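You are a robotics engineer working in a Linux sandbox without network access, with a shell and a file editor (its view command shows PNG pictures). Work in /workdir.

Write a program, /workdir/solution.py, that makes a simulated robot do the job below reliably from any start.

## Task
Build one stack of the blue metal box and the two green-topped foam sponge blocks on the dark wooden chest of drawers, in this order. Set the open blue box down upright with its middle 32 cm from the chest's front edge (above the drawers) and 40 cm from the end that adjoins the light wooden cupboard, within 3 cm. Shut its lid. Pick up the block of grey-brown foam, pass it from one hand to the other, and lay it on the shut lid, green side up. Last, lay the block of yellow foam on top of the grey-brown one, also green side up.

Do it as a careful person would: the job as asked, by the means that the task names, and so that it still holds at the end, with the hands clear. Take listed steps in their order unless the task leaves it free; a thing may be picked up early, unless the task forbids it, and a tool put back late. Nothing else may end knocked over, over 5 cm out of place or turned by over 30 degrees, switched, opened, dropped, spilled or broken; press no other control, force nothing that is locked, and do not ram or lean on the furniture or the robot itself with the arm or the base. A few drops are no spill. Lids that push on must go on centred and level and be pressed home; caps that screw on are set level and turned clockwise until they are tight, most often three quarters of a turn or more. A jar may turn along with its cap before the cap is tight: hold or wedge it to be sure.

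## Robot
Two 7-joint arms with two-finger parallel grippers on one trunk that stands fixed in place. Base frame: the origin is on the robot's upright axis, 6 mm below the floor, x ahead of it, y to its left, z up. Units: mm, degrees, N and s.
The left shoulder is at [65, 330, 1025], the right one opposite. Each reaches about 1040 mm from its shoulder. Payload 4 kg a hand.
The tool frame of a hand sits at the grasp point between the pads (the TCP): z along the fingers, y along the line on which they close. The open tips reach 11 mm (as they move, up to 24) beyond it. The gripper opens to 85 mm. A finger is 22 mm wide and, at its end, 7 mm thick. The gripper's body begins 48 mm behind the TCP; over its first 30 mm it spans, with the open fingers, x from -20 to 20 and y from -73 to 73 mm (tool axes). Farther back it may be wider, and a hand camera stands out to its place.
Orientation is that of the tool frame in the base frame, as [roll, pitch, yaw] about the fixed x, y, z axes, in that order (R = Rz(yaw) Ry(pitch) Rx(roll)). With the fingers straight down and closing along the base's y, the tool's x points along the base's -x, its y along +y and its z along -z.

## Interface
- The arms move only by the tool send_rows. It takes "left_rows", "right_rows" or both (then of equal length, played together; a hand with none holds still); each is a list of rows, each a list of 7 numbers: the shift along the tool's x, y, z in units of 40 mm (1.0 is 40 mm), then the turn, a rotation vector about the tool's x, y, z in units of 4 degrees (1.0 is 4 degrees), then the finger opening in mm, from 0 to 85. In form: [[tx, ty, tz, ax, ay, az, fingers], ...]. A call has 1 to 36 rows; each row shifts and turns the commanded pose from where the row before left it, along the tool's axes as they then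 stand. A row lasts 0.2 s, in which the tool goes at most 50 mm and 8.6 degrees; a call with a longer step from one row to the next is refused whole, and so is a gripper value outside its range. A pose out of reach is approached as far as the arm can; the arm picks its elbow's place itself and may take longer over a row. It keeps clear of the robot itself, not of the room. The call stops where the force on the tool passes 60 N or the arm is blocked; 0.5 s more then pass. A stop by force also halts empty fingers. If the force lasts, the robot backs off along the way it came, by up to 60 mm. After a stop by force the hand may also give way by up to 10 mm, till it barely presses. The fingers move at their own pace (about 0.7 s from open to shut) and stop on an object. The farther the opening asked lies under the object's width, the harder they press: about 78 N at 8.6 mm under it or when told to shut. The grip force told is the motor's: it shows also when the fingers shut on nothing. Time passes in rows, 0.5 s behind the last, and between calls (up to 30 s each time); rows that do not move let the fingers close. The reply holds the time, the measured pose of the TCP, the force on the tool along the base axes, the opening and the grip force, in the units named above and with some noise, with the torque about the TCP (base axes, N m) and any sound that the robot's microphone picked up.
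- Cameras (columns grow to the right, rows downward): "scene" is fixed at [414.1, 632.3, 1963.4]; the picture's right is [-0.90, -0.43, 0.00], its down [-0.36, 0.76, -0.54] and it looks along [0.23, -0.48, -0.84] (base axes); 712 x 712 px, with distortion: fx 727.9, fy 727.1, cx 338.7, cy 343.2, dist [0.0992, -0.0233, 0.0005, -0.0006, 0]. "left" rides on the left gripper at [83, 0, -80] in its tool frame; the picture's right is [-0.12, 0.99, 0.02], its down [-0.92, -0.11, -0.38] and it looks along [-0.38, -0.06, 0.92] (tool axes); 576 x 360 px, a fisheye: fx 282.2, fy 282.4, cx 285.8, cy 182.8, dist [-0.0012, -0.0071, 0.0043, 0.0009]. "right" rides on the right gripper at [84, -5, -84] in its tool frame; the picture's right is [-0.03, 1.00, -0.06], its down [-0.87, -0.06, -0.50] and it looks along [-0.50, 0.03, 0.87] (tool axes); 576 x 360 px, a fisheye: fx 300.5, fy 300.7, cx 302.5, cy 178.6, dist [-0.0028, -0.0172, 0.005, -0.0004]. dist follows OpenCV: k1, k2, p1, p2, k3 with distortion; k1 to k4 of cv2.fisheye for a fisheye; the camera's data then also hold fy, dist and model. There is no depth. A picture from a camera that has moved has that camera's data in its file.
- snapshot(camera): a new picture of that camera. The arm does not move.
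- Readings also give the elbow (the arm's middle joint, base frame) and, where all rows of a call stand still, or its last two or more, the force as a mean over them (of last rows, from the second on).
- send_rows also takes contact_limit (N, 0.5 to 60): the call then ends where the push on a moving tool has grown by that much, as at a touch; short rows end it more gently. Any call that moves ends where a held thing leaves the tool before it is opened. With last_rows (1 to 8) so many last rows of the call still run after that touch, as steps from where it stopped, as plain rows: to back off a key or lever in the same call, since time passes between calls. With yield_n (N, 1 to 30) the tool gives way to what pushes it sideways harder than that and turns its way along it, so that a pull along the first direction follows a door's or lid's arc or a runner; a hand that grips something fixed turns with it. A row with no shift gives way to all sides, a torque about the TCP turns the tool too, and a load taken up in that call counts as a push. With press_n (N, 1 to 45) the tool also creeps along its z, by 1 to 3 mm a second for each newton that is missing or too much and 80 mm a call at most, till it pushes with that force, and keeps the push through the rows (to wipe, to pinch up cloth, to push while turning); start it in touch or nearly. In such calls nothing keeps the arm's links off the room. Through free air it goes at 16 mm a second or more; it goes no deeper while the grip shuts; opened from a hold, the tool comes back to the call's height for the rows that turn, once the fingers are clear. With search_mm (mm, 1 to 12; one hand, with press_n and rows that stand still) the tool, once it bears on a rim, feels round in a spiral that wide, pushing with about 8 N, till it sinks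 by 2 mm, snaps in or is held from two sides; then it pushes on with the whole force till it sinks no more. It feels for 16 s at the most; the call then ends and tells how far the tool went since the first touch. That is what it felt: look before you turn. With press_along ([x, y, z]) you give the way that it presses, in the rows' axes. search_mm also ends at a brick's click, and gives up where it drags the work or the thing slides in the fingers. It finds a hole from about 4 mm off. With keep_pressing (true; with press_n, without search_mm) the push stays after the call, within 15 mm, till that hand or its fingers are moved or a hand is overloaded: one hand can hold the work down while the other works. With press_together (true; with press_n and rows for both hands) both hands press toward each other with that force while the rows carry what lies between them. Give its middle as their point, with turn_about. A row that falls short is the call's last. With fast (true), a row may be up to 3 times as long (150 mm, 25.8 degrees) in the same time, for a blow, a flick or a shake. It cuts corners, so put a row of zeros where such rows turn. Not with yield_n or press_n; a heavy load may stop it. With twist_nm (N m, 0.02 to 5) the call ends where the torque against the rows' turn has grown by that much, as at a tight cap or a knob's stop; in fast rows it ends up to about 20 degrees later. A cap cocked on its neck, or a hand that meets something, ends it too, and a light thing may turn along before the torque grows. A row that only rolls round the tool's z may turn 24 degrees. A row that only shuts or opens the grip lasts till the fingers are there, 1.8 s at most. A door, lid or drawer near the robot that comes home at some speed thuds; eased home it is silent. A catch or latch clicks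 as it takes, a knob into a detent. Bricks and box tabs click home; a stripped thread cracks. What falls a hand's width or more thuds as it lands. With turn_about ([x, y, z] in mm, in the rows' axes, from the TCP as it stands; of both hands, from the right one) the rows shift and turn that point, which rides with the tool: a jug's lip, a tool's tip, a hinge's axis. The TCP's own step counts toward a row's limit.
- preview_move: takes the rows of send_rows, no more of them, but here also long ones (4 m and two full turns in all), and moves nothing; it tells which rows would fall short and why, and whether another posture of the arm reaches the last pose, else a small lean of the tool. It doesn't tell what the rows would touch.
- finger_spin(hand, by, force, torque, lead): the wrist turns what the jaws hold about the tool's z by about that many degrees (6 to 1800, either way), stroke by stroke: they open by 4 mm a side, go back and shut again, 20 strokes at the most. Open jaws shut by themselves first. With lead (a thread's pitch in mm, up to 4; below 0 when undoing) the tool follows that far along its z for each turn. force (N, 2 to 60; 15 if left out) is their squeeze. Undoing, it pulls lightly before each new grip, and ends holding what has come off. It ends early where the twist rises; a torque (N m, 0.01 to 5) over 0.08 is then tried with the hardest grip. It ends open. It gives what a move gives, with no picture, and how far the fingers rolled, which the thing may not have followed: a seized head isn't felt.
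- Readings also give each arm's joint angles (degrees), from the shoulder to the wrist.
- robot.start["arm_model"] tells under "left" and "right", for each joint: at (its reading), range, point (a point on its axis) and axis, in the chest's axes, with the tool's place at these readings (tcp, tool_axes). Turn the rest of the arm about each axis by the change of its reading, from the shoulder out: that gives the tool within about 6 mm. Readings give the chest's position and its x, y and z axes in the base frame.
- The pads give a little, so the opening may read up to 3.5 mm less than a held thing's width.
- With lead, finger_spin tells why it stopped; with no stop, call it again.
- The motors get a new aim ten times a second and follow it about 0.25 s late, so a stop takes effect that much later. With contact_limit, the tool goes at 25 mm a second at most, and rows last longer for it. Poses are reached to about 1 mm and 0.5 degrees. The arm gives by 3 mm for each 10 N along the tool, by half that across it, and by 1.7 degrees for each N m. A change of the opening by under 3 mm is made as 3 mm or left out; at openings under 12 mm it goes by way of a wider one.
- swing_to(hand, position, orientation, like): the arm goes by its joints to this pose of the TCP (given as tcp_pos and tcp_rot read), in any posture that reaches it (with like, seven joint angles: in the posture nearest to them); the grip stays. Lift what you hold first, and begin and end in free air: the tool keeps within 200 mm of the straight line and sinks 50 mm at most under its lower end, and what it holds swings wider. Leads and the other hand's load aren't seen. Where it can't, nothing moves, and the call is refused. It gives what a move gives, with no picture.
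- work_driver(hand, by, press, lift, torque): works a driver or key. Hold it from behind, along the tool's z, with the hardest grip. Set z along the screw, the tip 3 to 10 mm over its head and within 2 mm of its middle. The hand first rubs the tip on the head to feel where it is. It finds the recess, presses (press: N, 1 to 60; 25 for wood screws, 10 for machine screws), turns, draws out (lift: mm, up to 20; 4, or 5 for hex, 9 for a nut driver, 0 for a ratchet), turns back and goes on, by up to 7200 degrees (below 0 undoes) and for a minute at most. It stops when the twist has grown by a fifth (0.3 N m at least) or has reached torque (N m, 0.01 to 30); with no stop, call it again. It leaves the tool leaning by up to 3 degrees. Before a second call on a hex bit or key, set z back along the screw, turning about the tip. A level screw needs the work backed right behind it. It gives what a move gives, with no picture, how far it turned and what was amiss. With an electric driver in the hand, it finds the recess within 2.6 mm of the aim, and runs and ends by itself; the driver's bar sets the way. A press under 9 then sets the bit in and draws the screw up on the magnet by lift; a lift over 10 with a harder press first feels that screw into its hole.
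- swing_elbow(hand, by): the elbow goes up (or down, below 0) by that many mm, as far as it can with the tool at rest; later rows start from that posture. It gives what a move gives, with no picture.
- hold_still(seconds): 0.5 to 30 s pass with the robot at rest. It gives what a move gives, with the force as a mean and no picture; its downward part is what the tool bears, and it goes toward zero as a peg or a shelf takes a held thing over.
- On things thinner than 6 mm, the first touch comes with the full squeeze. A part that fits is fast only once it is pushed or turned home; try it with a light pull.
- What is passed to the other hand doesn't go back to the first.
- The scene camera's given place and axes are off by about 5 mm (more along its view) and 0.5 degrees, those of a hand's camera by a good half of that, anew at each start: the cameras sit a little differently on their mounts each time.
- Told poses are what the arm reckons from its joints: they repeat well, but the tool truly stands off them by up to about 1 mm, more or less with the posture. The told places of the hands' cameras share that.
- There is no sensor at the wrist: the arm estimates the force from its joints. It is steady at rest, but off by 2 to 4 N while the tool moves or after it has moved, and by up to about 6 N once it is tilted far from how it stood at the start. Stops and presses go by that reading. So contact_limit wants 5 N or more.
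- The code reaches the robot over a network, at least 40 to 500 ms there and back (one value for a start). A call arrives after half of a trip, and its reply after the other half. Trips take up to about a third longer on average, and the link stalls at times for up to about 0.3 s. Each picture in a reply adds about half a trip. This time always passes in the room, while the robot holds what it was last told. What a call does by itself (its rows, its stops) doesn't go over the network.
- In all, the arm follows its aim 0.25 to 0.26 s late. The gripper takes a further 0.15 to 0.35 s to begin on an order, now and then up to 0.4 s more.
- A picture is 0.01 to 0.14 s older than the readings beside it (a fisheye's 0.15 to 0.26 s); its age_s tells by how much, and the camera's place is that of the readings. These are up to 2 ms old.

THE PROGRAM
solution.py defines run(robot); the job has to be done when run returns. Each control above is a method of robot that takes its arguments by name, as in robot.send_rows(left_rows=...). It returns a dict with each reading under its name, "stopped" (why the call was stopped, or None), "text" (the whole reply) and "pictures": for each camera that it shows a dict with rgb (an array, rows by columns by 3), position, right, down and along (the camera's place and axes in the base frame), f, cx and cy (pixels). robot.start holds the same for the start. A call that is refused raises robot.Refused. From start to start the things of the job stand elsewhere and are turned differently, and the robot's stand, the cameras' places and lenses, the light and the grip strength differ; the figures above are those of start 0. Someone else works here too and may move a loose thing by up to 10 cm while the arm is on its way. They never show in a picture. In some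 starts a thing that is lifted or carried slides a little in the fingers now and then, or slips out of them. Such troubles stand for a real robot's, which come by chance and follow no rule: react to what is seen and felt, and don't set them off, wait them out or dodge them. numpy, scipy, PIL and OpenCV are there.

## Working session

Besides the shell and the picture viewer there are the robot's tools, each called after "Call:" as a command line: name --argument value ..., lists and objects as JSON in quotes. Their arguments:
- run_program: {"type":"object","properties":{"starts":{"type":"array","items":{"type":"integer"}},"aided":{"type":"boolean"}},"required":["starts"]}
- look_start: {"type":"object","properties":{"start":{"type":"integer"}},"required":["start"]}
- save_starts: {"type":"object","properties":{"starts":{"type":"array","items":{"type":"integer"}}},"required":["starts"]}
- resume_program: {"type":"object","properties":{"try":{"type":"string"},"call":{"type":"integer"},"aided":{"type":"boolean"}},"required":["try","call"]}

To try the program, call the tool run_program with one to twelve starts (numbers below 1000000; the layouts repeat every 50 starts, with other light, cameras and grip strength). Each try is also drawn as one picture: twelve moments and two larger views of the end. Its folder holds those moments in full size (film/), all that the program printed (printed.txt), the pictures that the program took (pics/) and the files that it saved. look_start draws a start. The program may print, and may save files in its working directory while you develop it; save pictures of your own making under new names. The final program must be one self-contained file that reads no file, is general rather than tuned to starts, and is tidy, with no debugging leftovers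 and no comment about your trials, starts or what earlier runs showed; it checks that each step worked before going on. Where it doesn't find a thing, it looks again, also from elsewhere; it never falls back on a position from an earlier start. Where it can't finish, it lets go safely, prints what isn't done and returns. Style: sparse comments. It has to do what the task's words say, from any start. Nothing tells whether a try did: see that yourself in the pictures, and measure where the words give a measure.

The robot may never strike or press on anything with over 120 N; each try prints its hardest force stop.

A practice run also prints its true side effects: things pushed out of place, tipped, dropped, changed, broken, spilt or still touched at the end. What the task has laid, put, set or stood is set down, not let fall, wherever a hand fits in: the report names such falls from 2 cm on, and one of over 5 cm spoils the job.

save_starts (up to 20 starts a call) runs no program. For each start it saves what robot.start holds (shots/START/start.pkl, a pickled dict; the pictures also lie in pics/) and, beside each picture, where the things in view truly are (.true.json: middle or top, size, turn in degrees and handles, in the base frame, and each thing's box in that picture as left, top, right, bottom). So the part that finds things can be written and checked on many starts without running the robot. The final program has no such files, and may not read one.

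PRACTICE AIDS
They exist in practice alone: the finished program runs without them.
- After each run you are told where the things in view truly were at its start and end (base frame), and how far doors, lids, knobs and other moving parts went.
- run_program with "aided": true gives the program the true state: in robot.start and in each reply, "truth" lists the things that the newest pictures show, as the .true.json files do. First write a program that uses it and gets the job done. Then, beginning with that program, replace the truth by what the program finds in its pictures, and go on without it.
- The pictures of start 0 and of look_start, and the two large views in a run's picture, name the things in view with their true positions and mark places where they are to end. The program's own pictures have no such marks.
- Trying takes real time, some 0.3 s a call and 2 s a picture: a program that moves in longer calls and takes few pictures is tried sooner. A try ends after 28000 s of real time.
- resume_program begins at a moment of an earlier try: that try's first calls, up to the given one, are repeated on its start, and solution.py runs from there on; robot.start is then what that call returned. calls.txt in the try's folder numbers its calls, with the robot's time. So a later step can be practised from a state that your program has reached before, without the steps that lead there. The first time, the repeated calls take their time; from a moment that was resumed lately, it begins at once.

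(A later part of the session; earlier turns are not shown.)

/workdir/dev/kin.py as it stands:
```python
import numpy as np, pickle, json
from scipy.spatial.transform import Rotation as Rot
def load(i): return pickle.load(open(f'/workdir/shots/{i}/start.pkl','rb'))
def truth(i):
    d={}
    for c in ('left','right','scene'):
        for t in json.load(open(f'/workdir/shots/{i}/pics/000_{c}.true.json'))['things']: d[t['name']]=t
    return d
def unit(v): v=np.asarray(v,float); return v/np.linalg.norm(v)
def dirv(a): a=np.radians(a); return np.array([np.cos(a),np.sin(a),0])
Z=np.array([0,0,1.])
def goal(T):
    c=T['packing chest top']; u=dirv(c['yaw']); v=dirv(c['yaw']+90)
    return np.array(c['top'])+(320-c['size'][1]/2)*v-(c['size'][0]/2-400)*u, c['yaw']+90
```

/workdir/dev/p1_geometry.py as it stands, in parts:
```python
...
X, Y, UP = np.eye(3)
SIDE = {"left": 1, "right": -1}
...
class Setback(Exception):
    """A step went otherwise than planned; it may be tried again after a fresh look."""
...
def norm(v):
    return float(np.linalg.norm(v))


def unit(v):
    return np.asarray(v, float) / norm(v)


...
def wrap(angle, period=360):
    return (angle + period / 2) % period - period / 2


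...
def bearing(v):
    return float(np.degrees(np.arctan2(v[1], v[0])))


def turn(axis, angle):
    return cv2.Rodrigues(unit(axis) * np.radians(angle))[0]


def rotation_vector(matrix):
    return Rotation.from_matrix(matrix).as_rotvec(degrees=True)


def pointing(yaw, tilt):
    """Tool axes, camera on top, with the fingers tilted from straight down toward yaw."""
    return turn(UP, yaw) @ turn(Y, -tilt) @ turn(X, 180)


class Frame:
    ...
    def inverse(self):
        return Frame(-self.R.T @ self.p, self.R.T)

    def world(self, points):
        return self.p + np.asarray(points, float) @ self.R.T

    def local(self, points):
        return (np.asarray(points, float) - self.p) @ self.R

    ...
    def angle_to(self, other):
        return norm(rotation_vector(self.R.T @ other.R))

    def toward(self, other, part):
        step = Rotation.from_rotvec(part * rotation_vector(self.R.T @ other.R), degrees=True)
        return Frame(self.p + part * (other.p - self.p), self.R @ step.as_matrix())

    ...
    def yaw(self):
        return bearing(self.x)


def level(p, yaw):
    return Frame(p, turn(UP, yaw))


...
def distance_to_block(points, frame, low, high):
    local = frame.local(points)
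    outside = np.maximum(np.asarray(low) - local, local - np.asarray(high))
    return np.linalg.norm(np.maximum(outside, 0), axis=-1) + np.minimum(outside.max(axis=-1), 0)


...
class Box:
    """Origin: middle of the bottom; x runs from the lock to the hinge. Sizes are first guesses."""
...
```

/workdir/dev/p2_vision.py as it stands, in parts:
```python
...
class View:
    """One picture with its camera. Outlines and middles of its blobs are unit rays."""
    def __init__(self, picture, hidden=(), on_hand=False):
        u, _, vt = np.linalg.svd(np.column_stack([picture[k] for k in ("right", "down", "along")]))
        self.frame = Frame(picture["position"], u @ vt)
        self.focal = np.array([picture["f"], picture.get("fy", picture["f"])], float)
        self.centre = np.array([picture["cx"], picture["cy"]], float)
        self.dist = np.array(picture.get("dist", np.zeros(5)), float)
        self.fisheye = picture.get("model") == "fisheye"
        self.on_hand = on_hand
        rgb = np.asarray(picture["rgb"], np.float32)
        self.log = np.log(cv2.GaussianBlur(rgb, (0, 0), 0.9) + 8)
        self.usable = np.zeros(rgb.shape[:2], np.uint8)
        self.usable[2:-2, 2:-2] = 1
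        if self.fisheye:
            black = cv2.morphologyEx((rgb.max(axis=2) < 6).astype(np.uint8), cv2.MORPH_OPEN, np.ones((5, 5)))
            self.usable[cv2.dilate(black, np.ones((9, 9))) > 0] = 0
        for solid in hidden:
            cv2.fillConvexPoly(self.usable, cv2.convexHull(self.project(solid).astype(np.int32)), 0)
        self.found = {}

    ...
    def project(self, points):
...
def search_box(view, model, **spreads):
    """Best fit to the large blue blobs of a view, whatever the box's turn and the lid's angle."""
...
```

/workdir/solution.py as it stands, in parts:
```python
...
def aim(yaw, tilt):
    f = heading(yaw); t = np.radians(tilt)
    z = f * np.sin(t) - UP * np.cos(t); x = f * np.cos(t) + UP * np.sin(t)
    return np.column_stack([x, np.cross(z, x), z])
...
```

View /workdir/view/m1.png

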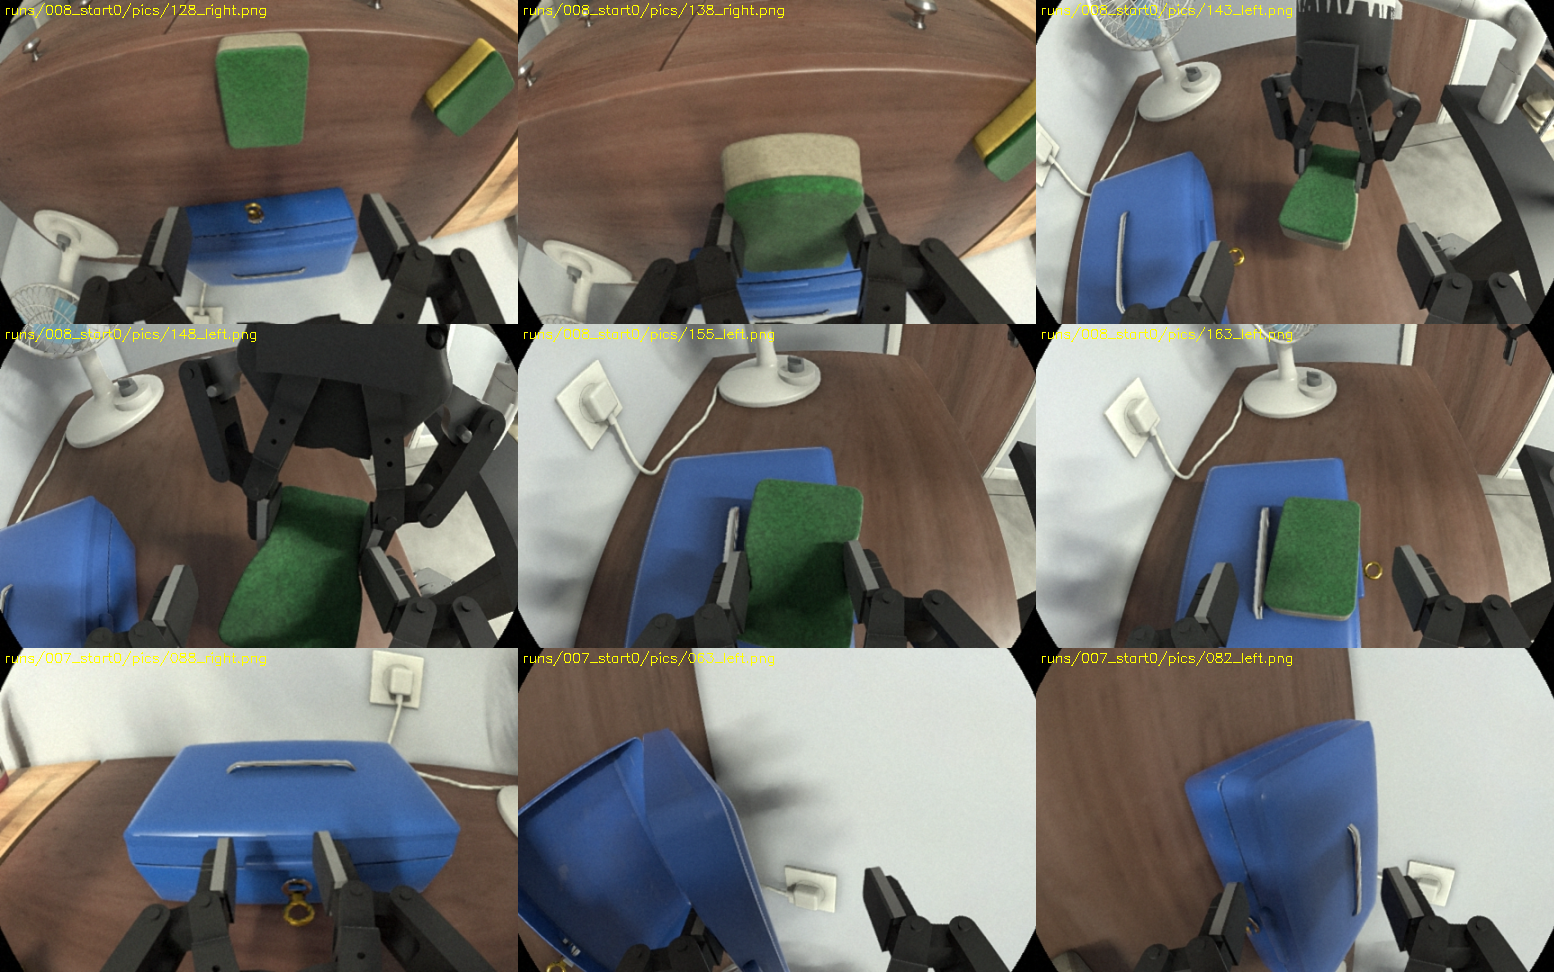

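```bash
cd /workdir
cat > dev/p3_rig.py <<'E'
# ---------------------------------------------------------------- the arms

UPPER_ARM, FOREARM, WRIST_TO_TCP, STRETCH = 420.8, 314.4, 309.5, 720.0
JOINT_LIMITS = np.array([175, 126, 175, 145, 150, 117, 175])
OPEN = 85.0


def shoulder(hand):
    return np.array([60.0, 330.0 * SIDE[hand], 1025.0])


def stretch(hand, tool):
    return norm(tool.p - WRIST_TO_TCP * tool.z - shoulder(hand))


def euler_zyz(matrix):
    """Both sets of angles about z, y and z again that make up the rotation."""
    first, last = bearing(matrix[:, 2]), bearing(matrix[2] * [-1, 1, 0])
    middle = np.degrees(np.arccos(np.clip(matrix[2, 2], -1, 1)))
    return [(first, middle, last), (wrap(first + 180), -middle, wrap(last + 180))]


def posture(hand, tool):
    """The easiest elbow-up joint angles for a pose, and their strain: 1 or more is out of range."""
    side, span = SIDE[hand], stretch(hand, tool)
    if not 270 < span < STRETCH:
        return None, np.inf
    line = (tool.p - WRIST_TO_TCP * tool.z - shoulder(hand)) / span
    along = (UPPER_ARM ** 2 - FOREARM ** 2 + span ** 2) / (2 * span * UPPER_ARM)
    bend = np.degrees(np.arccos((span ** 2 - UPPER_ARM ** 2 - FOREARM ** 2) / (2 * UPPER_ARM * FOREARM)))
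    choices = []
    for swivel in np.arange(-45, 61, 15) + 0.1:
        upper = along * line + np.sqrt(1 - along ** 2) * turn(line, -side * swivel) @ unit(UP - line * line[2])
        hinge = unit(np.cross(upper, line))
        elbow = np.column_stack([np.cross(hinge, upper), hinge, upper])
        root = min(euler_zyz(elbow), key=lambda angles: abs(angles[2]))
        for wrist in euler_zyz((elbow @ turn(Y, bend)).T @ tool.R @ turn(UP, 180)):
            joints = np.array([*root, bend, *wrist]) * [-side, 1, side, 1, side, 1, side]
            choices.append((joints, float(np.sum((joints / JOINT_LIMITS) ** 8) + (swivel / 100) ** 2)))
    return min(choices, key=lambda choice: choice[1])


def fingertip(opening):
    """How far the tips reach beyond the TCP."""
    return np.sqrt(57 ** 2 - (opening / 2 - 5) ** 2) - 32


def hand_balls(tool, opening):
    """Balls (x, y, z, radius) that fill out the fingers, the gripper, its camera and the wrist."""
    pad, tip = opening / 2, fingertip(opening)
    links = [[(0, 0, -92, 40), (0, 0, -WRIST_TO_TCP, 54)], [(-38, 0, -100, 24), (86, 0, -96, 26)],
             [(55, -25, -150, 25), (55, 25, -150, 25)]]
    for x, s in product((-7, 7), (-1, 1)):
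        knuckle = (x, s * (pad + 20), tip - 50, 11)
        links += [[(x, s * (pad + 4), tip - 4, 5), (x, s * (pad + 7), tip - 36, 7)],
                  [(x, s * (pad + 7), tip - 36, 7), knuckle], [knuckle, (x, s * 56, -88, 12)],
                  [(x, s * (pad + 7), tip - 44, 11), (x, s * 13, -76, 12)]]
    balls = np.vstack([np.linspace(a, b, 7) for a, b in links])
    return np.column_stack([tool.world(balls[:, :3]), balls[:, 3]])


def clearance(balls, blocks):
    return min(float((distance_to_block(balls[:, :3], *block) - balls[:, 3]).min()) for block in blocks)


class Rig:
    """The robot's controls in terms of poses. Rows go on from the last aim, which is kept here."""

    def __init__(self, robot):
        self.robot, self.reply = robot, robot.start
        self.aim = {hand: self.pose(hand) for hand in SIDE}
        self.opening = dict.fromkeys(SIDE, OPEN)
        self.mount = {hand: self.pose(hand).inverse() @ View(robot.start["pictures"][hand]).frame for hand in SIDE}

    def reading(self, hand, name):
        return np.array(self.reply[f"{hand}_{name}"], float)

    def pose(self, hand):
        axes = Rotation.from_euler("xyz", self.reading(hand, "tcp_rot"), degrees=True).as_matrix()
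        return Frame(self.reading(hand, "tcp_pos"), axes)

    def balls(self, hand):
        tool = self.pose(hand)
        joints = [tool.p - WRIST_TO_TCP * tool.z, self.reading(hand, "elbow"), shoulder(hand)]
        arm = [np.linspace([*a, 55], [*b, 55], 8) for a, b in zip(joints, joints[1:])]
        return np.vstack([hand_balls(tool, min(OPEN, self.reading(hand, "grip_width"))), *arm])

    def look(self, *cameras):
        self.reply = self.robot.hold_still(seconds=0.5)
        hidden = np.vstack([self.balls(hand) for hand in SIDE])
        return [View(self.robot.snapshot(camera=camera)["pictures"][camera], hidden, camera in SIDE)
                for camera in cameras]

    def viewpoint(self, hand, place, yaw, tilt):
        """The tool's pose with its camera at a place, looking tilted from straight down toward yaw."""
        mount = self.mount[hand]
        axes = pointing(yaw, tilt + np.degrees(np.arctan2(-mount.z[0], mount.z[2])))
        return Frame(place - axes @ mount.p, axes)

    def rows(self, paths, openings, step):
        rows = {hand: [] for hand in paths}
        last = dict(self.aim)
        for k in range(max(map(len, paths.values()))):
            count = max(max(norm(path[k].p - last[hand].p) / step, last[hand].angle_to(path[k]) / 8)
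                        for hand, path in paths.items())
            for hand, path in paths.items():
                poses = [last[hand].toward(path[k], part) for part in np.linspace(0, 1, int(count) + 2)]
                opening = self.opening[hand] if openings is None else openings[min(k, len(openings) - 1)]
                for before, after in zip(poses, poses[1:]):
                    change = before.inverse() @ after
                    rows[hand].append(np.r_[change.p / 40, rotation_vector(change.R) / 4, opening].tolist())
                last[hand] = path[k]
        return rows

    def follow(self, paths, openings=None, step=36.0, loaded=False, **options):
        """Lead the hands along their lists of poses together. False if something stopped them."""
        rows = self.rows(paths, openings, step)
        for first in range(0, max(map(len, rows.values())), 36):
            self.reply = self.robot.send_rows(**{f"{hand}_rows": rows[hand][first:first + 36] for hand in rows},
                                              **options)
            if self.reply["stopped"]:
                break
        for hand, path in paths.items():
            self.aim[hand] = path[-1] if loaded and not self.reply["stopped"] else self.pose(hand)
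            self.opening[hand] = rows[hand][-1][-1]
        return not self.reply["stopped"]

    def move(self, paths, openings=None, step=36.0, **options):
        if not self.follow(paths, openings, step, **options):
            raise Setback(f"a move was stopped: {self.reply['stopped']}")
        for hand, path in paths.items():
            if norm(self.pose(hand).p - path[-1].p) > 14 or self.pose(hand).angle_to(path[-1]) > 7:
                raise Setback(f"the {hand} hand didn't get to its aim")

    def fingers(self, **openings):
        self.opening.update(openings)
        self.reply = self.robot.send_rows(**{f"{hand}_rows": [[0, 0, 0, 0, 0, 0, float(opening)]] * 3
                                             for hand, opening in openings.items()})

    def swing(self, hand, tool):
        joints, strain = posture(hand, tool)
        if joints is None:
            raise Setback(f"a place is out of the {hand} hand's reach")
        orientation = Rotation.from_matrix(tool.R).as_euler("xyz", degrees=True)
        self.reply = self.robot.swing_to(hand=hand, position=tool.p.tolist(), orientation=orientation.tolist(),
                                         like=joints.tolist())
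        self.aim[hand] = self.pose(hand)
        if self.reply["stopped"]:
            raise Setback(f"a swing was stopped: {self.reply['stopped']}")


E
python3 - <<'E'
import re
s=open('/workdir/dev/p2_vision.py').read()
s=s.replace('''        for solid in hidden:
            cv2.fillConvexPoly(self.usable, cv2.convexHull(self.project(solid).astype(np.int32)), 0)
''','''        for *middle, radius in hidden:
            ball = self.frame.local(middle)
            if ball[2] > radius + 0.25 * norm(ball):
                pixels = 3 + self.focal[0] * radius / norm(ball)
                cv2.circle(self.usable, self.project([middle])[0].astype(int).tolist(), int(pixels), 0, -1)
''')
open('/workdir/dev/p2_vision.py','w').write(s)
E
cat > dev/devwrap.py <<'E'


# ---- dev only
import pickle as _pickle
np.set_printoptions(precision=1, suppress=True, linewidth=220)
TRUTH = {}
SHOTS = []
class _Spy:
    def __init__(self, robot):
        self._r = robot; self.start = robot.start; self.Refused = robot.Refused; self.n = 0
        self._note(robot.start)
    def _note(self, r):
        for t in r.get('truth') or []: TRUTH[t['name']] = t
    def __getattr__(self, name):
        f = getattr(self._r, name)
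        def call(**kw):
            import inspect
            self.n += 1
            who = '<'.join([fr.function for fr in inspect.stack(0)[1:6] if fr.function not in ('follow', 'move', '<listcomp>', '<genexpr>', '<lambda>')][:2])
            try: r = f(**kw)
            except Exception as e:
                print(f'[{self.n}] {name} {who} REFUSED {e}'); raise
            self._note(r)
            if name not in ('snapshot', 'preview_move', 'hold_still'):
                hs = [h for h in SIDE if h + '_rows' in kw or kw.get('hand') == h]
                extra = [l for l in r['text'].split('\n') if l and not l.startswith(('left', 'right', 'chest', 'time', 'stopped', 'truth'))]
                print(f"[{self.n}] {name[:5]} {who} t{r['time']:.0f}", 'STOP ' + r['stopped'] if r['stopped'] else '', *[e[:160] for e in extra],
                      *[f"| {h[0]} {np.array(r[h + '_tcp_pos'])} F{np.round(r[h + '_force']).astype(int)} w{r[h + '_grip_width']} g{r[h + '_gripper_force']} q{np.round(r[h + '_joint angles']).astype(int)}" for h in hs])
            elif name == 'snapshot': self.last = r['pictures'][kw['camera']]; self.tag = (self.n, kw['camera'], who); self.pics.append((self.tag, self.last))
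            return r
        return call
_look = Rig.look
def _spy_look(self, *cameras):
    self.robot.pics = []
    views = _look(self, *cameras)
    hidden = np.vstack([self.balls(hand) for hand in SIDE])
    for tag, pic in self.robot.pics:
        SHOTS.append(dict(tag=tag, pic=pic, hidden=hidden, truth=dict(TRUTH), pose={h: (self.pose(h).p, self.pose(h).R) for h in SIDE}))
        print('   pic', tag)
    return views
Rig.look = _spy_look
_run = run
def run(robot):
    import contextlib, traceback
    with open('log.txt', 'w') as fh, contextlib.redirect_stdout(fh):
        try: _run(_Spy(robot))
        except Exception: print('!!', traceback.format_exc())
    _pickle.dump(dict(shots=SHOTS, start=robot.start), open('shots.pkl', 'wb'))
    for l in open('log.txt'):
        if l.startswith(('!!', 'Setback', 'Not done', 'Done', '==')): print(l.rstrip()[:200])
E
cat > dev/e5.py <<'E'
def rest_pose(hand):
    return Frame([430, 290 * SIDE[hand], 1190], pointing(0, 35))


def run(robot):
    rig = Rig(robot)
    scene = View(robot.start["pictures"]["scene"], np.vstack([rig.balls(hand) for hand in SIDE]))
    box, score = search_box(scene, Box(level([0, 0, 860], 0)), height_spread=15, size_spread=0.03)
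    for hand in ("right", "left"):
        rig.swing(hand, rest_pose(hand))
    p = box.frame.p
    rig.move({"left": [rig.viewpoint("left", p + [-140, 165, 410], 0, 14)], "right": [rig.viewpoint("right", p + [-140, -290, 410], 0, 14)]})
    rig.look("left", "right", "scene")
E
cat dev/p1_geometry.py dev/p2_vision.py dev/p3_rig.py > dev/lib.py; cat dev/lib.py dev/e5.py dev/devwrap.py > solution.py; python3 -c "import solution"; python3 - <<'E'
import sys,os; sys.path.insert(0,'/workdir/dev')
from kin import *
for i in sorted(int(x) for x in os.listdir('/workdir/shots')):
    s=load(i); T=truth(i); g,y=goal(T)
    print(i,np.round(s['left_tcp_pos']),np.round(s['right_tcp_pos']),'goal',np.round(g),y,'box',T['cash box']['centre'],T['cash box']['yaw']+90)
E
```

```text
0 [ 294.  234. 1243.] [ 375.  -28. 1243.] goal [814.  56. 882.] 6.0 box [734.0, 264.0, 909.0] 2.0
1 [ 347.  143. 1211.] [ 352. -131. 1232.] goal [840. -66. 852.] 3.0 box [728.0, 169.0, 878.0] 16.0
2 [ 341.  160. 1212.] [ 344. -153. 1212.] goal [ 837. -143.  852.] -6.0 box [814.0, 117.0, 878.0] 7.0
3 [ 314.  208. 1218.] [ 370.  -62. 1218.] goal [904.  41. 863.] 7.0 box [806.0, 273.0, 889.0] 4.0
4 [ 350.  136. 1217.] [ 344. -152. 1254.] goal [ 818. -147.  861.] -5.0 box [775.0, 66.0, 887.0] 0.0
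5 [ 353.  130. 1210.] [ 337. -168. 1210.] goal [ 873. -134.  853.] -5.0 box [839.0, 88.0, 879.0] -8.0
6 [ 287.  597. 1230.] [ 354. -128. 1231.] goal [899. -12. 870.] 6.0 box [794.0, 206.0, 896.0] 11.0
7 [ 294.  234. 1279.] [ 373.  -47. 1224.] goal [850.  25. 865.] 6.0 box [784.0, 261.0, 891.0] 1.0
8 [ 360.  107. 1210.] [ 331. -178. 1210.] goal [ 850. -188.  852.] -6.0 box [782.0, 49.0, 878.0] 0.0
9 [ 304.  222. 1213.] [ 368.  -78. 1213.] goal [856.  -8. 855.] -1.0 box [777.0, 215.0, 882.0] -1.0
10 [ 322.  194. 1219.] [ 363.  -97. 1219.] goal [894.  -5. 859.] 5.0 box [831.0, 233.0, 886.0] -4.0
11 [ 346.  149. 1243.] [ 363.  -98. 1210.] goal [845. -75. 854.] -3.0 box [818.0, 156.0, 880.0] 2.0
12 [ 348.  143. 1205.] [ 344. -154. 1205.] goal [ 854. -154.  850.] -4.0 box [760.0, 85.0, 877.0] -17.0
13 [ 349.  140. 1243.] [ 329. -183. 1243.] goal [ 847. -170.  884.] -5.0 box [840.0, 50.0, 910.0] -17.0
14 [ 320.  197. 1234.] [ 358. -114. 1210.] goal [812.  42. 850.] -3.0 box [772.0, 273.0, 877.0] 16.0
15 [ 350.  140. 1211.] [ 360. -109. 1239.] goal [900. -67. 854.] 1.0 box [852.0, 171.0, 881.0] 7.0
16 [ 304.  223. 1222.] [ 359. -114. 1221.] goal [833.  -8. 861.] 3.0 box [759.0, 229.0, 887.0] 10.0
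17 [ 347.  146. 1205.] [ 352. -131. 1205.] goal [ 831. -163.  853.] -2.0 box [756.0, 97.0, 879.0] 7.0
18 [ 356.  122. 1218.] [ 352. -134. 1218.] goal [ 851. -204.  863.] -6.0 box [802.0, 56.0, 889.0] -6.0
19 [ 278.  605. 1205.] [ 356. -120. 1204.] goal [828.  14. 853.] 6.0 box [712.0, 257.0, 879.0] -7.0
20 [ 317.  567. 1200.] [ 349. -140. 1200.] goal [ 844. -105.  849.] 1.0 box [766.0, 166.0, 874.0] 1.0
21 [ 338.  166. 1197.] [ 344. -151. 1196.] goal [ 887. -175.  842.] -4.0 box [867.0, 75.0, 869.0] 2.0
22 [ 340.  163. 1238.] [ 356. -121. 1238.] goal [843. -45. 879.] 1.0 box [737.0, 158.0, 906.0] 18.0
23 [ 315.  206. 1215.] [ 362. -104. 1216.] goal [870. -44. 857.] 4.0 box [749.0, 186.0, 884.0] -15.0
24 [ 311.  210. 1219.] [ 369.  -70. 1219.] goal [880.  16. 860.] 7.0 box [776.0, 233.0, 886.0] -1.0
25 [ 320.  565. 1213.] [ 355. -125. 1246.] goal [ 819. -119.  858.] -2.0 box [734.0, 130.0, 885.0] -17.0
26 [ 340.  160. 1205.] [ 327. -187. 1205.] goal [ 901. -103.  850.] 1.0 box [818.0, 143.0, 876.0] 7.0
27 [ 351.  135. 1218.] [ 343. -154. 1219.] goal [ 861. -182.  861.] -5.0 box [803.0, 69.0, 888.0] -6.0
28 [ 332.  177. 1204.] [ 346. -147. 1204.] goal [872. -20. 853.] 6.0 box [783.0, 206.0, 880.0] 12.0
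29 [ 352.  132. 1220.] [ 363.  -98. 1219.] goal [ 850. -104.  862.] -4.0 box [782.0, 121.0, 888.0] -1.0
30 [ 341.  158. 1246.] [ 337. -168. 1246.] goal [ 850. -158.  883.] -1.0 box [819.0, 73.0, 909.0] -3.0
31 [ 250.  624. 1238.] [ 371.  -64. 1237.] goal [801. 123. 874.] 2.0 box [717.0, 346.0, 902.0] 5.0
32 [ 302.  582. 1245.] [ 344. -153. 1244.] goal [884. -10. 882.] 7.0 box [806.0, 210.0, 909.0] 12.0
33 [ 327.  185. 1203.] [ 348. -142. 1203.] goal [ 832. -119.  846.] -3.0 box [774.0, 122.0, 873.0] -4.0
34 [ 347.  146. 1222.] [ 360. -110. 1222.] goal [ 835. -138.  861.] -5.0 box [761.0, 111.0, 888.0] -9.0
51 [ 347.  147. 1231.] [ 339. -162. 1211.] goal [840. -66. 852.] 3.0 box [728.0, 169.0, 878.0] 16.0
53 [ 289.  240. 1257.] [ 365.  -90. 1217.] goal [904.  41. 863.] 7.0 box [806.0, 273.0, 889.0] 4.0
54 [ 356.  122. 1217.] [ 360. -110. 1218.] goal [ 818. -147.  861.] -5.0 box [775.0, 66.0, 887.0] 0.0
56 [ 336.  169. 1230.] [ 364.  -96. 1230.] goal [899. -12. 870.] 6.0 box [794.0, 206.0, 896.0] 11.0
66 [ 324.  192. 1222.] [ 362.  -99. 1222.] goal [833.  -8. 861.] 3.0 box [759.0, 229.0, 887.0] 10.0
```

Call:
run_program --starts '[1,2,3,6,8,9,12,14,18,20,21,31]' --aided true

```text
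start 1: the program ran to its end; ended at 24 s after 7 calls; force stops 0; side effects: none; picture: runs/009_start1/film.png
truly, at the start (base frame, mm): cash box middle [728.0, 169.0, 878.0], turned -74.0 degrees; packing chest top top [778.0, -143.0, 852.0], turned -87.0 degrees; cash box lid middle [854.0, 206.0, 987.0], turned to 105.0 degrees (shut 0.0, open 105.0); grimy old sponge middle [571.0, -235.0, 868.0]; sponge middle [597.0, -14.0, 868.0]; small brass cash box key middle [629.0, 140.0, 884.0], turned 16.0 degrees; cash box lock middle [650.0, 149.0, 883.0], turned to -0.0 degrees (shut 0.0, open 90.0)
truly, at the end (base frame, mm): cash box middle [728.0, 169.0, 878.0], turned -74.0 degrees; packing chest top top [778.0, -143.0, 852.0], turned -87.0 degrees; cash box lid middle [854.0, 206.0, 987.0], turned to 105.0 degrees (shut 0.0, open 105.0); grimy old sponge middle [571.0, -235.0, 868.0]; sponge middle [597.0, -14.0, 868.0]; lint roller middle [724.0, 466.0, 957.0], turned 20.0 degrees; cash box lock middle [650.0, 149.0, 883.0], turned to -0.0 degrees (shut 0.0, open 90.0); small brass cash box key middle [629.0, 140.0, 884.0], turned 16.0 degrees; desk fan vanes middle [839.0, -445.0, 1117.0], turned to 0.0 degrees (shut 0.0, open 180.0); lid middle [864.0, 671.0, 1105.0], turned -110.0 degrees
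truly, parts that move: cash box lid turns from 0 (shut) to 105 (open) degrees: 105 at the start, 105 to 105 on the way, 105 at the end; cash box lock turns from 0 (shut) to 90 (open) degrees: -0 at the start, -0 to -0 on the way, -0 at the end; desk fan vanes turns from 0 (shut) to 180 (open) degrees: 0 at the start, 0 to 0 on the way, 0 at the end

start 2: the program ran to its end; ended at 23 s after 7 calls; force stops 0; side effects: none; picture: runs/009_start2/film.png
truly, at the start (base frame, mm): cash box middle [814.0, 117.0, 878.0], turned -83.0 degrees; packing chest top top [764.0, -210.0, 852.0], turned -96.0 degrees; cash box lid middle [944.0, 134.0, 987.0], turned to 105.0 degrees (shut 0.0, open 105.0); grimy old sponge middle [521.0, -355.0, 868.0]; sponge middle [613.0, 57.0, 868.0]
truly, at the end (base frame, mm): cash box middle [814.0, 117.0, 878.0], turned -83.0 degrees; packing chest top top [764.0, -210.0, 852.0], turned -96.0 degrees; cash box lid middle [944.0, 134.0, 987.0], turned to 105.0 degrees (shut 0.0, open 105.0); grimy old sponge middle [521.0, -355.0, 868.0]; sponge middle [613.0, 57.0, 868.0]; lint roller middle [722.0, 360.0, 879.0], turned -18.0 degrees; small brass cash box key middle [711.0, 104.0, 884.0], turned 7.0 degrees; cash box lock middle [733.0, 110.0, 883.0], turned to -0.0 degrees (shut 0.0, open 90.0); desk fan vanes middle [777.0, -515.0, 1126.0], turned to 0.0 degrees (shut 0.0, open 180.0); desk fan plug middle [1004.0, -304.0, 992.0], turned -96.0 degrees; measuring jug middle [775.0, 589.0, 919.0], turned 55.0 degrees; desk fan speed dial middle [751.0, -500.0, 901.0], turned to 0.0 degrees (shut 0.0, open 120.0); lid middle [1002.0, 510.0, 1103.0], turned -87.0 degrees; desk fan middle [814.0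, -537.0, 1058.0], turned -121.0 degrees
truly, parts that move: cash box lid turns from 0 (shut) to 105 (open) degrees: 105 at the start, 105 to 105 on the way, 105 at the end; desk fan vanes turns from 0 (shut) to 180 (open) degrees: 0 at the start, 0 to 0 on the way, 0 at the end; cash box lock turns from 0 (shut) to 90 (open) degrees: -0 at the start, -0 to -0 on the way, -0 at the end; desk fan speed dial turns from 0 (shut) to 120 (open) degrees: 0 at the start, 0 to 0 on the way, 0 at the end

start 3: the program ran to its end; ended at 25 s after 7 calls; force stops 0; side effects: none; picture: runs/009_start3/film.png
truly, at the start (base frame, mm): cash box middle [806.0, 273.0, 889.0], turned -86.0 degrees; packing chest top top [848.0, -40.0, 863.0], turned -83.0 degrees; cash box lid middle [934.0, 283.0, 996.0], turned to 105.0 degrees (shut 0.0, open 105.0); grimy old sponge middle [683.0, -139.0, 879.0]; sponge middle [610.0, 359.0, 879.0]
truly, at the end (base frame, mm): cash box middle [806.0, 273.0, 889.0], turned -86.0 degrees; packing chest top top [848.0, -40.0, 863.0], turned -83.0 degrees; cash box lid middle [934.0, 283.0, 996.0], turned to 105.0 degrees (shut 0.0, open 105.0); grimy old sponge middle [683.0, -139.0, 879.0]; sponge middle [610.0, 359.0, 879.0]; small brass cash box key middle [706.0, 266.0, 896.0], turned 4.0 degrees; cash box lock middle [728.0, 271.0, 895.0], turned to -0.0 degrees (shut 0.0, open 90.0); lint roller middle [714.0, 616.0, 890.0], turned 48.0 degrees; lid middle [868.0, 768.0, 1098.0], turned -104.0 degrees; measuring jug middle [674.0, 811.0, 933.0], turned 85.0 degrees; fabric softener middle [868.0, 768.0, 987.0], turned -104.0 degrees; desk fan vanes middle [938.0, -339.0, 1113.0], turned to 0.0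 degrees (shut 0.0, open 180.0)
truly, parts that move: cash box lid turns from 0 (shut) to 105 (open) degrees: 105 at the start, 105 to 105 on the way, 105 at the end; cash box lock turns from 0 (shut) to 90 (open) degrees: -0 at the start, -0 to -0 on the way, -0 at the end; desk fan vanes turns from 0 (shut) to 180 (open) degrees: 0 at the start, 0 to 0 on the way, 0 at the end

start 6: the program ran to its end; ended at 20 s after 7 calls; force stops 0; side effects: none; picture: runs/009_start6/film.png
truly, at the start (base frame, mm): cash box middle [794.0, 206.0, 896.0], turned -79.0 degrees; packing chest top top [841.0, -92.0, 870.0], turned -84.0 degrees; cash box lid middle [923.0, 230.0, 1005.0], turned to 105.0 degrees (shut 0.0, open 105.0); grimy old sponge middle [694.0, -235.0, 886.0]; sponge middle [602.0, 224.0, 886.0]
truly, at the end (base frame, mm): cash box middle [794.0, 206.0, 896.0], turned -79.0 degrees; packing chest top top [841.0, -92.0, 870.0], turned -84.0 degrees; cash box lid middle [923.0, 230.0, 1005.0], turned to 105.0 degrees (shut 0.0, open 105.0); grimy old sponge middle [694.0, -235.0, 886.0]; sponge middle [602.0, 224.0, 886.0]; small brass cash box key middle [692.0, 187.0, 903.0], turned 11.0 degrees; cash box lock middle [714.0, 194.0, 902.0], turned to 0.0 degrees (shut 0.0, open 90.0); lint roller middle [707.0, 590.0, 894.0], turned 55.0 degrees; measuring jug middle [657.0, 736.0, 937.0], turned 17.0 degrees; lid middle [871.0, 729.0, 1105.0], turned -107.0 degrees; desk fan vanes middle [912.0, -387.0, 1149.0], turned to 0.0 degrees (shut 0.0, open 180.0); fabric softener middle [871.0, 729.0, 994.0], turned -107.0 degrees
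truly, parts that move: cash box lid turns from 0 (shut) to 105 (open) degrees: 105 at the start, 105 to 105 on the way, 105 at the end; cash box lock turns from 0 (shut) to 90 (open) degrees: 0 at the start, 0 to 0 on the way, 0 at the end; desk fan vanes turns from 0 (shut) to 180 (open) degrees: 0 at the start, 0 to 0 on the way, 0 at the end

start 8: the program ran to its end; ended at 22 s after 7 calls; force stops 0; side effects: none; picture: runs/009_start8/film.png
truly, at the start (base frame, mm): cash box middle [782.0, 49.0, 878.0], turned -90.0 degrees; packing chest top top [777.0, -255.0, 852.0], turned -96.0 degrees; cash box lid middle [913.0, 49.0, 986.0], turned to 105.0 degrees (shut 0.0, open 105.0); grimy old sponge middle [580.0, -524.0, 868.0]; sponge middle [616.0, 124.0, 868.0]
truly, at the end (base frame, mm): cash box middle [782.0, 49.0, 878.0], turned -90.0 degrees; packing chest top top [777.0, -255.0, 852.0], turned -96.0 degrees; cash box lid middle [913.0, 49.0, 986.0], turned to 105.0 degrees (shut 0.0, open 105.0); grimy old sponge middle [580.0, -524.0, 868.0]; sponge middle [616.0, 124.0, 868.0]; small brass cash box key middle [679.0, 49.0, 884.0], turned 0.0 degrees; cash box lock middle [702.0, 52.0, 883.0], turned to -0.0 degrees (shut 0.0, open 90.0); desk fan vanes middle [792.0, -565.0, 1110.0], turned to 0.0 degrees (shut 0.0, open 180.0); lint roller middle [818.0, 429.0, 959.0], turned -46.0 degrees; desk fan plug middle [1015.0, -353.0, 992.0], turned -96.0 degrees; desk fan speed dial middle [769.0, -551.0, 898.0], turned to 0.0 degrees (shut 0.0, open 120.0); desk fan middle [827.0, -586.0, 1046.0], turned -121.0 degrees
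truly, parts that move: cash box lid turns from 0 (shut) to 105 (open) degrees: 105 at the start, 105 to 105 on the way, 105 at the end; cash box lock turns from 0 (shut) to 90 (open) degrees: -0 at the start, -0 to -0 on the way, -0 at the end; desk fan vanes turns from 0 (shut) to 180 (open) degrees: 0 at the start, 0 to 0 on the way, 0 at the end; desk fan speed dial turns from 0 (shut) to 120 (open) degrees: 0 at the start, 0 to 0 on the way, 0 at the end

start 9: the program ran to its end; ended at 25 s after 7 calls; force stops 0; side effects: none; picture: runs/009_start9/film.png
truly, at the start (base frame, mm): cash box middle [777.0, 215.0, 882.0], turned -91.0 degrees; packing chest top top [789.0, -81.0, 855.0], turned -91.0 degrees; cash box lid middle [907.0, 213.0, 990.0], turned to 105.0 degrees (shut 0.0, open 105.0); grimy old sponge middle [590.0, -271.0, 871.0]; sponge middle [598.0, 348.0, 871.0]
truly, at the end (base frame, mm): cash box middle [777.0, 215.0, 882.0], turned -91.0 degrees; packing chest top top [789.0, -81.0, 855.0], turned -91.0 degrees; cash box lid middle [907.0, 213.0, 990.0], turned to 105.0 degrees (shut 0.0, open 105.0); grimy old sponge middle [590.0, -271.0, 871.0]; sponge middle [598.0, 348.0, 871.0]; lint roller middle [752.0, 462.0, 960.0], turned 12.0 degrees; small brass cash box key middle [675.0, 216.0, 888.0], turned -1.0 degrees; cash box lock middle [698.0, 218.0, 887.0], turned to -0.0 degrees (shut 0.0, open 90.0); desk fan vanes middle [824.0, -383.0, 1135.0], turned to 0.0 degrees (shut 0.0, open 180.0); measuring jug middle [726.0, 645.0, 928.0], turned 28.0 degrees; lid middle [910.0, 643.0, 1093.0], turned -81.0 degrees; desk fan speed dial middle [796.0, -370.0, 905.0], turned to 0.0 degrees (shut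 0.0, open 120.0); desk fan plug middle [1036.0, -155.0, 995.0], turned -91.0 degrees; fabric softener middle [910.0, 643.0, 981.0], turned -81.0 degrees; desk fan middle [863.0, -402.0, 1065.0], turned -116.0 degrees
truly, parts that move: cash box lid turns from 0 (shut) to 105 (open) degrees: 105 at the start, 105 to 105 on the way, 105 at the end; desk fan vanes turns from 0 (shut) to 180 (open) degrees: 0 at the start, 0 to 0 on the way, 0 at the end; cash box lock turns from 0 (shut) to 90 (open) degrees: -0 at the start, -0 to -0 on the way, -0 at the end; desk fan speed dial turns from 0 (shut) to 120 (open) degrees: 0 at the start, 0 to 0 on the way, 0 at the end

start 12: the program ran to its end; ended at 22 s after 7 calls; force stops 0; side effects: none; picture: runs/009_start12/film.png
truly, at the start (base frame, mm): cash box middle [760.0, 85.0, 877.0], turned -107.0 degrees; packing chest top top [783.0, -223.0, 850.0], turned -94.0 degrees; cash box lid middle [883.0, 49.0, 983.0], turned to 105.0 degrees (shut 0.0, open 105.0); grimy old sponge middle [661.0, -91.0, 866.0]; sponge middle [564.0, 14.0, 866.0]; small brass cash box key middle [664.0, 114.0, 883.0], turned -17.0 degrees
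truly, at the end (base frame, mm): cash box middle [760.0, 85.0, 877.0], turned -107.0 degrees; packing chest top top [783.0, -223.0, 850.0], turned -94.0 degrees; cash box lid middle [883.0, 49.0, 983.0], turned to 105.0 degrees (shut 0.0, open 105.0); grimy old sponge middle [661.0, -91.0, 866.0]; sponge middle [564.0, 14.0, 866.0]; lint roller middle [780.0, 338.0, 952.0], turned -15.0 degrees; small brass cash box key middle [664.0, 114.0, 883.0], turned -17.0 degrees; cash box lock middle [686.0, 110.0, 882.0], turned to -0.0 degrees (shut 0.0, open 90.0); desk fan vanes middle [812.0, -531.0, 1111.0], turned to 0.0 degrees (shut 0.0, open 180.0); measuring jug middle [701.0, 596.0, 922.0], turned 26.0 degrees; lid middle [944.0, 536.0, 1096.0], turned -36.0 degrees; desk fan plug middle [1026.0, -308.0, 990.0], turned -94.0 degrees; desk fan speed dial middle [787.0, -517.0, 897.0], turned to 0.0 degrees (shut 0.0, open 120.0)
truly, parts that move: cash box lid turns from 0 (shut) to 105 (open) degrees: 105 at the start, 105 to 105 on the way, 105 at the end; cash box lock turns from 0 (shut) to 90 (open) degrees: -0 at the start, -0 to -0 on the way, -0 at the end; desk fan vanes turns from 0 (shut) to 180 (open) degrees: 0 at the start, 0 to 0 on the way, 0 at the end; desk fan speed dial turns from 0 (shut) to 120 (open) degrees: 0 at the start, 0 to 0 on the way, 0 at the end

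start 14: the program ran to its end; ended at 26 s after 7 calls; force stops 0; side effects: none; picture: runs/009_start14/film.png
truly, at the start (base frame, mm): cash box middle [772.0, 273.0, 877.0], turned -74.0 degrees; packing chest top top [742.0, -28.0, 850.0], turned -93.0 degrees; cash box lid middle [898.0, 310.0, 986.0], turned to 105.0 degrees (shut 0.0, open 105.0); grimy old sponge middle [522.0, -305.0, 867.0]; sponge middle [606.0, 206.0, 867.0]
truly, at the end (base frame, mm): cash box middle [772.0, 273.0, 877.0], turned -74.0 degrees; packing chest top top [742.0, -28.0, 850.0], turned -93.0 degrees; cash box lid middle [898.0, 310.0, 986.0], turned to 105.0 degrees (shut 0.0, open 105.0); grimy old sponge middle [522.0, -305.0, 867.0]; sponge middle [606.0, 206.0, 867.0]; cash box lock middle [694.0, 254.0, 883.0], turned to -0.0 degrees (shut 0.0, open 90.0); small brass cash box key middle [673.0, 245.0, 884.0], turned 16.0 degrees; desk fan vanes middle [768.0, -331.0, 1127.0], turned to 0.0 degrees (shut 0.0, open 180.0); lint roller middle [782.0, 679.0, 959.0], turned 34.0 degrees; desk fan plug middle [986.0, -110.0, 990.0], turned -93.0 degrees; desk fan speed dial middle [742.0, -318.0, 900.0], turned to 0.0 degrees (shut 0.0, open 120.0); desk fan middle [806.0, -352.0, 1058.0], turned -118.0 degrees; lid middle [953.0, 731.0, 1102.0], turned -121.0 degrees
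truly, parts that move: cash box lid turns from 0 (shut) to 105 (open) degrees: 105 at the start, 105 to 105 on the way, 105 at the end; desk fan vanes turns from 0 (shut) to 180 (open) degrees: 0 at the start, 0 to 0 on the way, 0 at the end; desk fan speed dial turns from 0 (shut) to 120 (open) degrees: 0 at the start, 0 to 0 on the way, 0 at the end; cash box lock turns from 0 (shut) to 90 (open) degrees: -0 at the start, -0 to -0 on the way, -0 at the end

start 18: the program ran to its end; ended at 21 s after 7 calls; force stops 0; side effects: none; picture: runs/009_start18/film.png
truly, at the start (base frame, mm): cash box middle [802.0, 56.0, 889.0], turned -96.0 degrees; packing chest top top [778.0, -271.0, 863.0], turned -96.0 degrees; cash box lid middle [930.0, 42.0, 996.0], turned to 105.0 degrees (shut 0.0, open 105.0); grimy old sponge middle [628.0, -182.0, 879.0]; sponge middle [599.0, 132.0, 879.0]
truly, at the end (base frame, mm): cash box middle [802.0, 56.0, 889.0], turned -96.0 degrees; packing chest top top [778.0, -271.0, 863.0], turned -96.0 degrees; cash box lid middle [930.0, 42.0, 996.0], turned to 105.0 degrees (shut 0.0, open 105.0); grimy old sponge middle [628.0, -182.0, 879.0]; sponge middle [599.0, 132.0, 879.0]; small brass cash box key middle [701.0, 68.0, 896.0], turned -6.0 degrees; cash box lock middle [724.0, 68.0, 895.0], turned to 0.0 degrees (shut 0.0, open 90.0); lint roller middle [676.0, 338.0, 888.0], turned 53.0 degrees; desk fan vanes middle [789.0, -577.0, 1131.0], turned to 0.0 degrees (shut 0.0, open 180.0); desk fan plug middle [1017.0, -368.0, 1003.0], turned -96.0 degrees; lid middle [959.0, 465.0, 1113.0], turned -83.0 degrees; desk fan speed dial middle [764.0, -562.0, 911.0], turned to 0.0 degrees (shut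 0.0, open 120.0); measuring jug middle [727.0, 558.0, 936.0], turned 83.0 degrees; desk fan middle [825.0, -599.0, 1065.0], turned -121.0 degrees; fabric softener middle [959.0, 465.0, 995.0], turned -83.0 degrees; desk fan cord middle [960.0, -470.0, 881.0]
truly, parts that move: cash box lid turns from 0 (shut) to 105 (open) degrees: 105 at the start, 105 to 105 on the way, 105 at the end; cash box lock turns from 0 (shut) to 90 (open) degrees: 0 at the start, 0 to 0 on the way, 0 at the end; desk fan vanes turns from 0 (shut) to 180 (open) degrees: 0 at the start, 0 to 0 on the way, 0 at the end; desk fan speed dial turns from 0 (shut) to 120 (open) degrees: 0 at the start, 0 to 0 on the way, 0 at the end

start 20: the program ran to its end; ended at 22 s after 7 calls; force stops 0; side effects: none; picture: runs/009_start20/film.png
truly, at the start (base frame, mm): cash box middle [766.0, 166.0, 874.0], turned -89.0 degrees; packing chest top top [775.0, -171.0, 849.0], turned -89.0 degrees; cash box lid middle [892.0, 169.0, 980.0], turned to 105.0 degrees (shut 0.0, open 105.0); grimy old sponge middle [638.0, -416.0, 865.0]; sponge middle [546.0, 22.0, 865.0]
truly, at the end (base frame, mm): cash box middle [766.0, 166.0, 874.0], turned -89.0 degrees; packing chest top top [775.0, -171.0, 849.0], turned -89.0 degrees; cash box lid middle [892.0, 169.0, 980.0], turned to 105.0 degrees (shut 0.0, open 105.0); grimy old sponge middle [638.0, -416.0, 865.0]; sponge middle [546.0, 22.0, 865.0]; lint roller middle [713.0, 422.0, 875.0], turned -31.0 degrees; small brass cash box key middle [666.0, 164.0, 881.0], turned 1.0 degrees; cash box lock middle [688.0, 168.0, 880.0], turned to 0.0 degrees (shut 0.0, open 90.0); desk fan vanes middle [822.0, -465.0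, 1122.0], turned to 0.0 degrees (shut 0.0, open 180.0); desk fan plug middle [1020.0, -233.0, 986.0], turned -89.0 degrees; desk fan speed dial middle [795.0, -454.0, 897.0], turned to 0.0 degrees (shut 0.0, open 120.0); lid middle [936.0, 643.0, 1084.0], turned -119.0 degrees; measuring jug middle [703.0, 705.0, 923.0], turned 17.0 degrees
truly, parts that move: cash box lid turns from 0 (shut) to 105 (open) degrees: 105 at the start, 105 to 105 on the way, 105 at the end; desk fan vanes turns from 0 (shut) to 180 (open) degrees: 0 at the start, 0 to 0 on the way, 0 at the end; cash box lock turns from 0 (shut) to 90 (open) degrees: 0 at the start, 0 to 0 on the way, 0 at the end; desk fan speed dial turns from 0 (shut) to 120 (open) degrees: 0 at the start, 0 to 0 on the way, 0 at the end

start 21: the program ran to its end; ended at 22 s after 7 calls; force stops 0; side effects: none; picture: runs/009_start21/film.png
truly, at the start (base frame, mm): cash box middle [867.0, 75.0, 869.0], turned -88.0 degrees; packing chest top top [813.0, -236.0, 842.0], turned -94.0 degrees; cash box lid middle [995.0, 78.0, 975.0], turned to 105.0 degrees (shut 0.0, open 105.0); grimy old sponge middle [601.0, -269.0, 858.0]; sponge middle [631.0, 130.0, 858.0]
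truly, at the end (base frame, mm): cash box middle [867.0, 75.0, 869.0], turned -88.0 degrees; packing chest top top [813.0, -236.0, 842.0], turned -94.0 degrees; cash box lid middle [995.0, 78.0, 975.0], turned to 105.0 degrees (shut 0.0, open 105.0); grimy old sponge middle [601.0, -269.0, 858.0]; sponge middle [631.0, 130.0, 858.0]; lint roller middle [779.0, 389.0, 941.0], turned -19.0 degrees; small brass cash box key middle [766.0, 72.0, 875.0], turned 2.0 degrees; cash box lock middle [789.0, 76.0, 874.0], turned to -0.0 degrees (shut 0.0, open 90.0); desk fan vanes middle [850.0, -543.0, 1084.0], turned to 0.0 degrees (shut 0.0, open 180.0); desk fan plug middle [1053.0, -320.0, 980.0], turned -94.0 degrees; lid middle [1017.0, 466.0, 1077.0], turned -134.0 degrees; measuring jug middle [747.0, 566.0, 917.0], turned 61.0 degrees; fabric softener middle [1017.0, 466.0, 967.0], turned -134.0 degrees; desk fan speed dial middle [827.0, -531.0, 885.0], turned to 0.0 degrees (shut 0.0, open 120.0); desk fan middle [883.0, -562.0, 1024.0], turned -119.0 degrees; desk fan cord middle [1002.0, -423.0, 860.0]
truly, parts that move: cash box lid turns from 0 (shut) to 105 (open) degrees: 105 at the start, 105 to 105 on the way, 105 at the end; cash box lock turns from 0 (shut) to 90 (open) degrees: -0 at the start, -0 to -0 on the way, -0 at the end; desk fan vanes turns from 0 (shut) to 180 (open) degrees: 0 at the start, 0 to 0 on the way, 0 at the end; desk fan speed dial turns from 0 (shut) to 120 (open) degrees: 0 at the start, 0 to 0 on the way, 0 at the end

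start 31: the program ran to its end; ended at 19 s after 7 calls; force stops 0; side effects: none; picture: runs/009_start31/film.png
truly, at the start (base frame, mm): cash box middle [717.0, 346.0, 902.0], turned -85.0 degrees; packing chest top top [743.0, 38.0, 874.0], turned -88.0 degrees; cash box lid middle [849.0, 357.0, 1012.0], turned to 105.0 degrees (shut 0.0, open 105.0); grimy old sponge middle [616.0, -283.0, 891.0]; sponge middle [512.0, 285.0, 891.0]
truly, at the end (base frame, mm): cash box middle [717.0, 346.0, 902.0], turned -85.0 degrees; packing chest top top [743.0, 38.0, 874.0], turned -88.0 degrees; cash box lid middle [849.0, 357.0, 1012.0], turned to 105.0 degrees (shut 0.0, open 105.0); grimy old sponge middle [616.0, -283.0, 891.0]; sponge middle [512.0, 285.0, 891.0]; lint roller middle [559.0, 705.0, 901.0], turned -34.0 degrees; small brass cash box key middle [613.0, 337.0, 908.0], turned 5.0 degrees; cash box lock middle [636.0, 342.0, 907.0], turned to -0.0 degrees (shut 0.0, open 90.0); measuring jug middle [595.0, 849.0, 952.0], turned -3.0 degrees; desk fan vanes middle [798.0, -268.0, 1151.0], turned to 0.0 degrees (shut 0.0, open 180.0); lid middle [887.0, 844.0, 1142.0], turned -56.0 degrees
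truly, parts that move: cash box lid turns from 0 (shut) to 105 (open) degrees: 105 at the start, 105 to 105 on the way, 105 at the end; desk fan vanes turns from 0 (shut) to 180 (open) degrees: 0 at the start, 0 to 0 on the way, 0 at the end; desk fan speed dial turns from 0 (shut) to 120 (open) degrees: 0 at the start, 0 to 0 on the way, 0 at the end; cash box lock turns from 0 (shut) to 90 (open) degrees: -0 at the start, -0 to -0 on the way, -0 at the end
```

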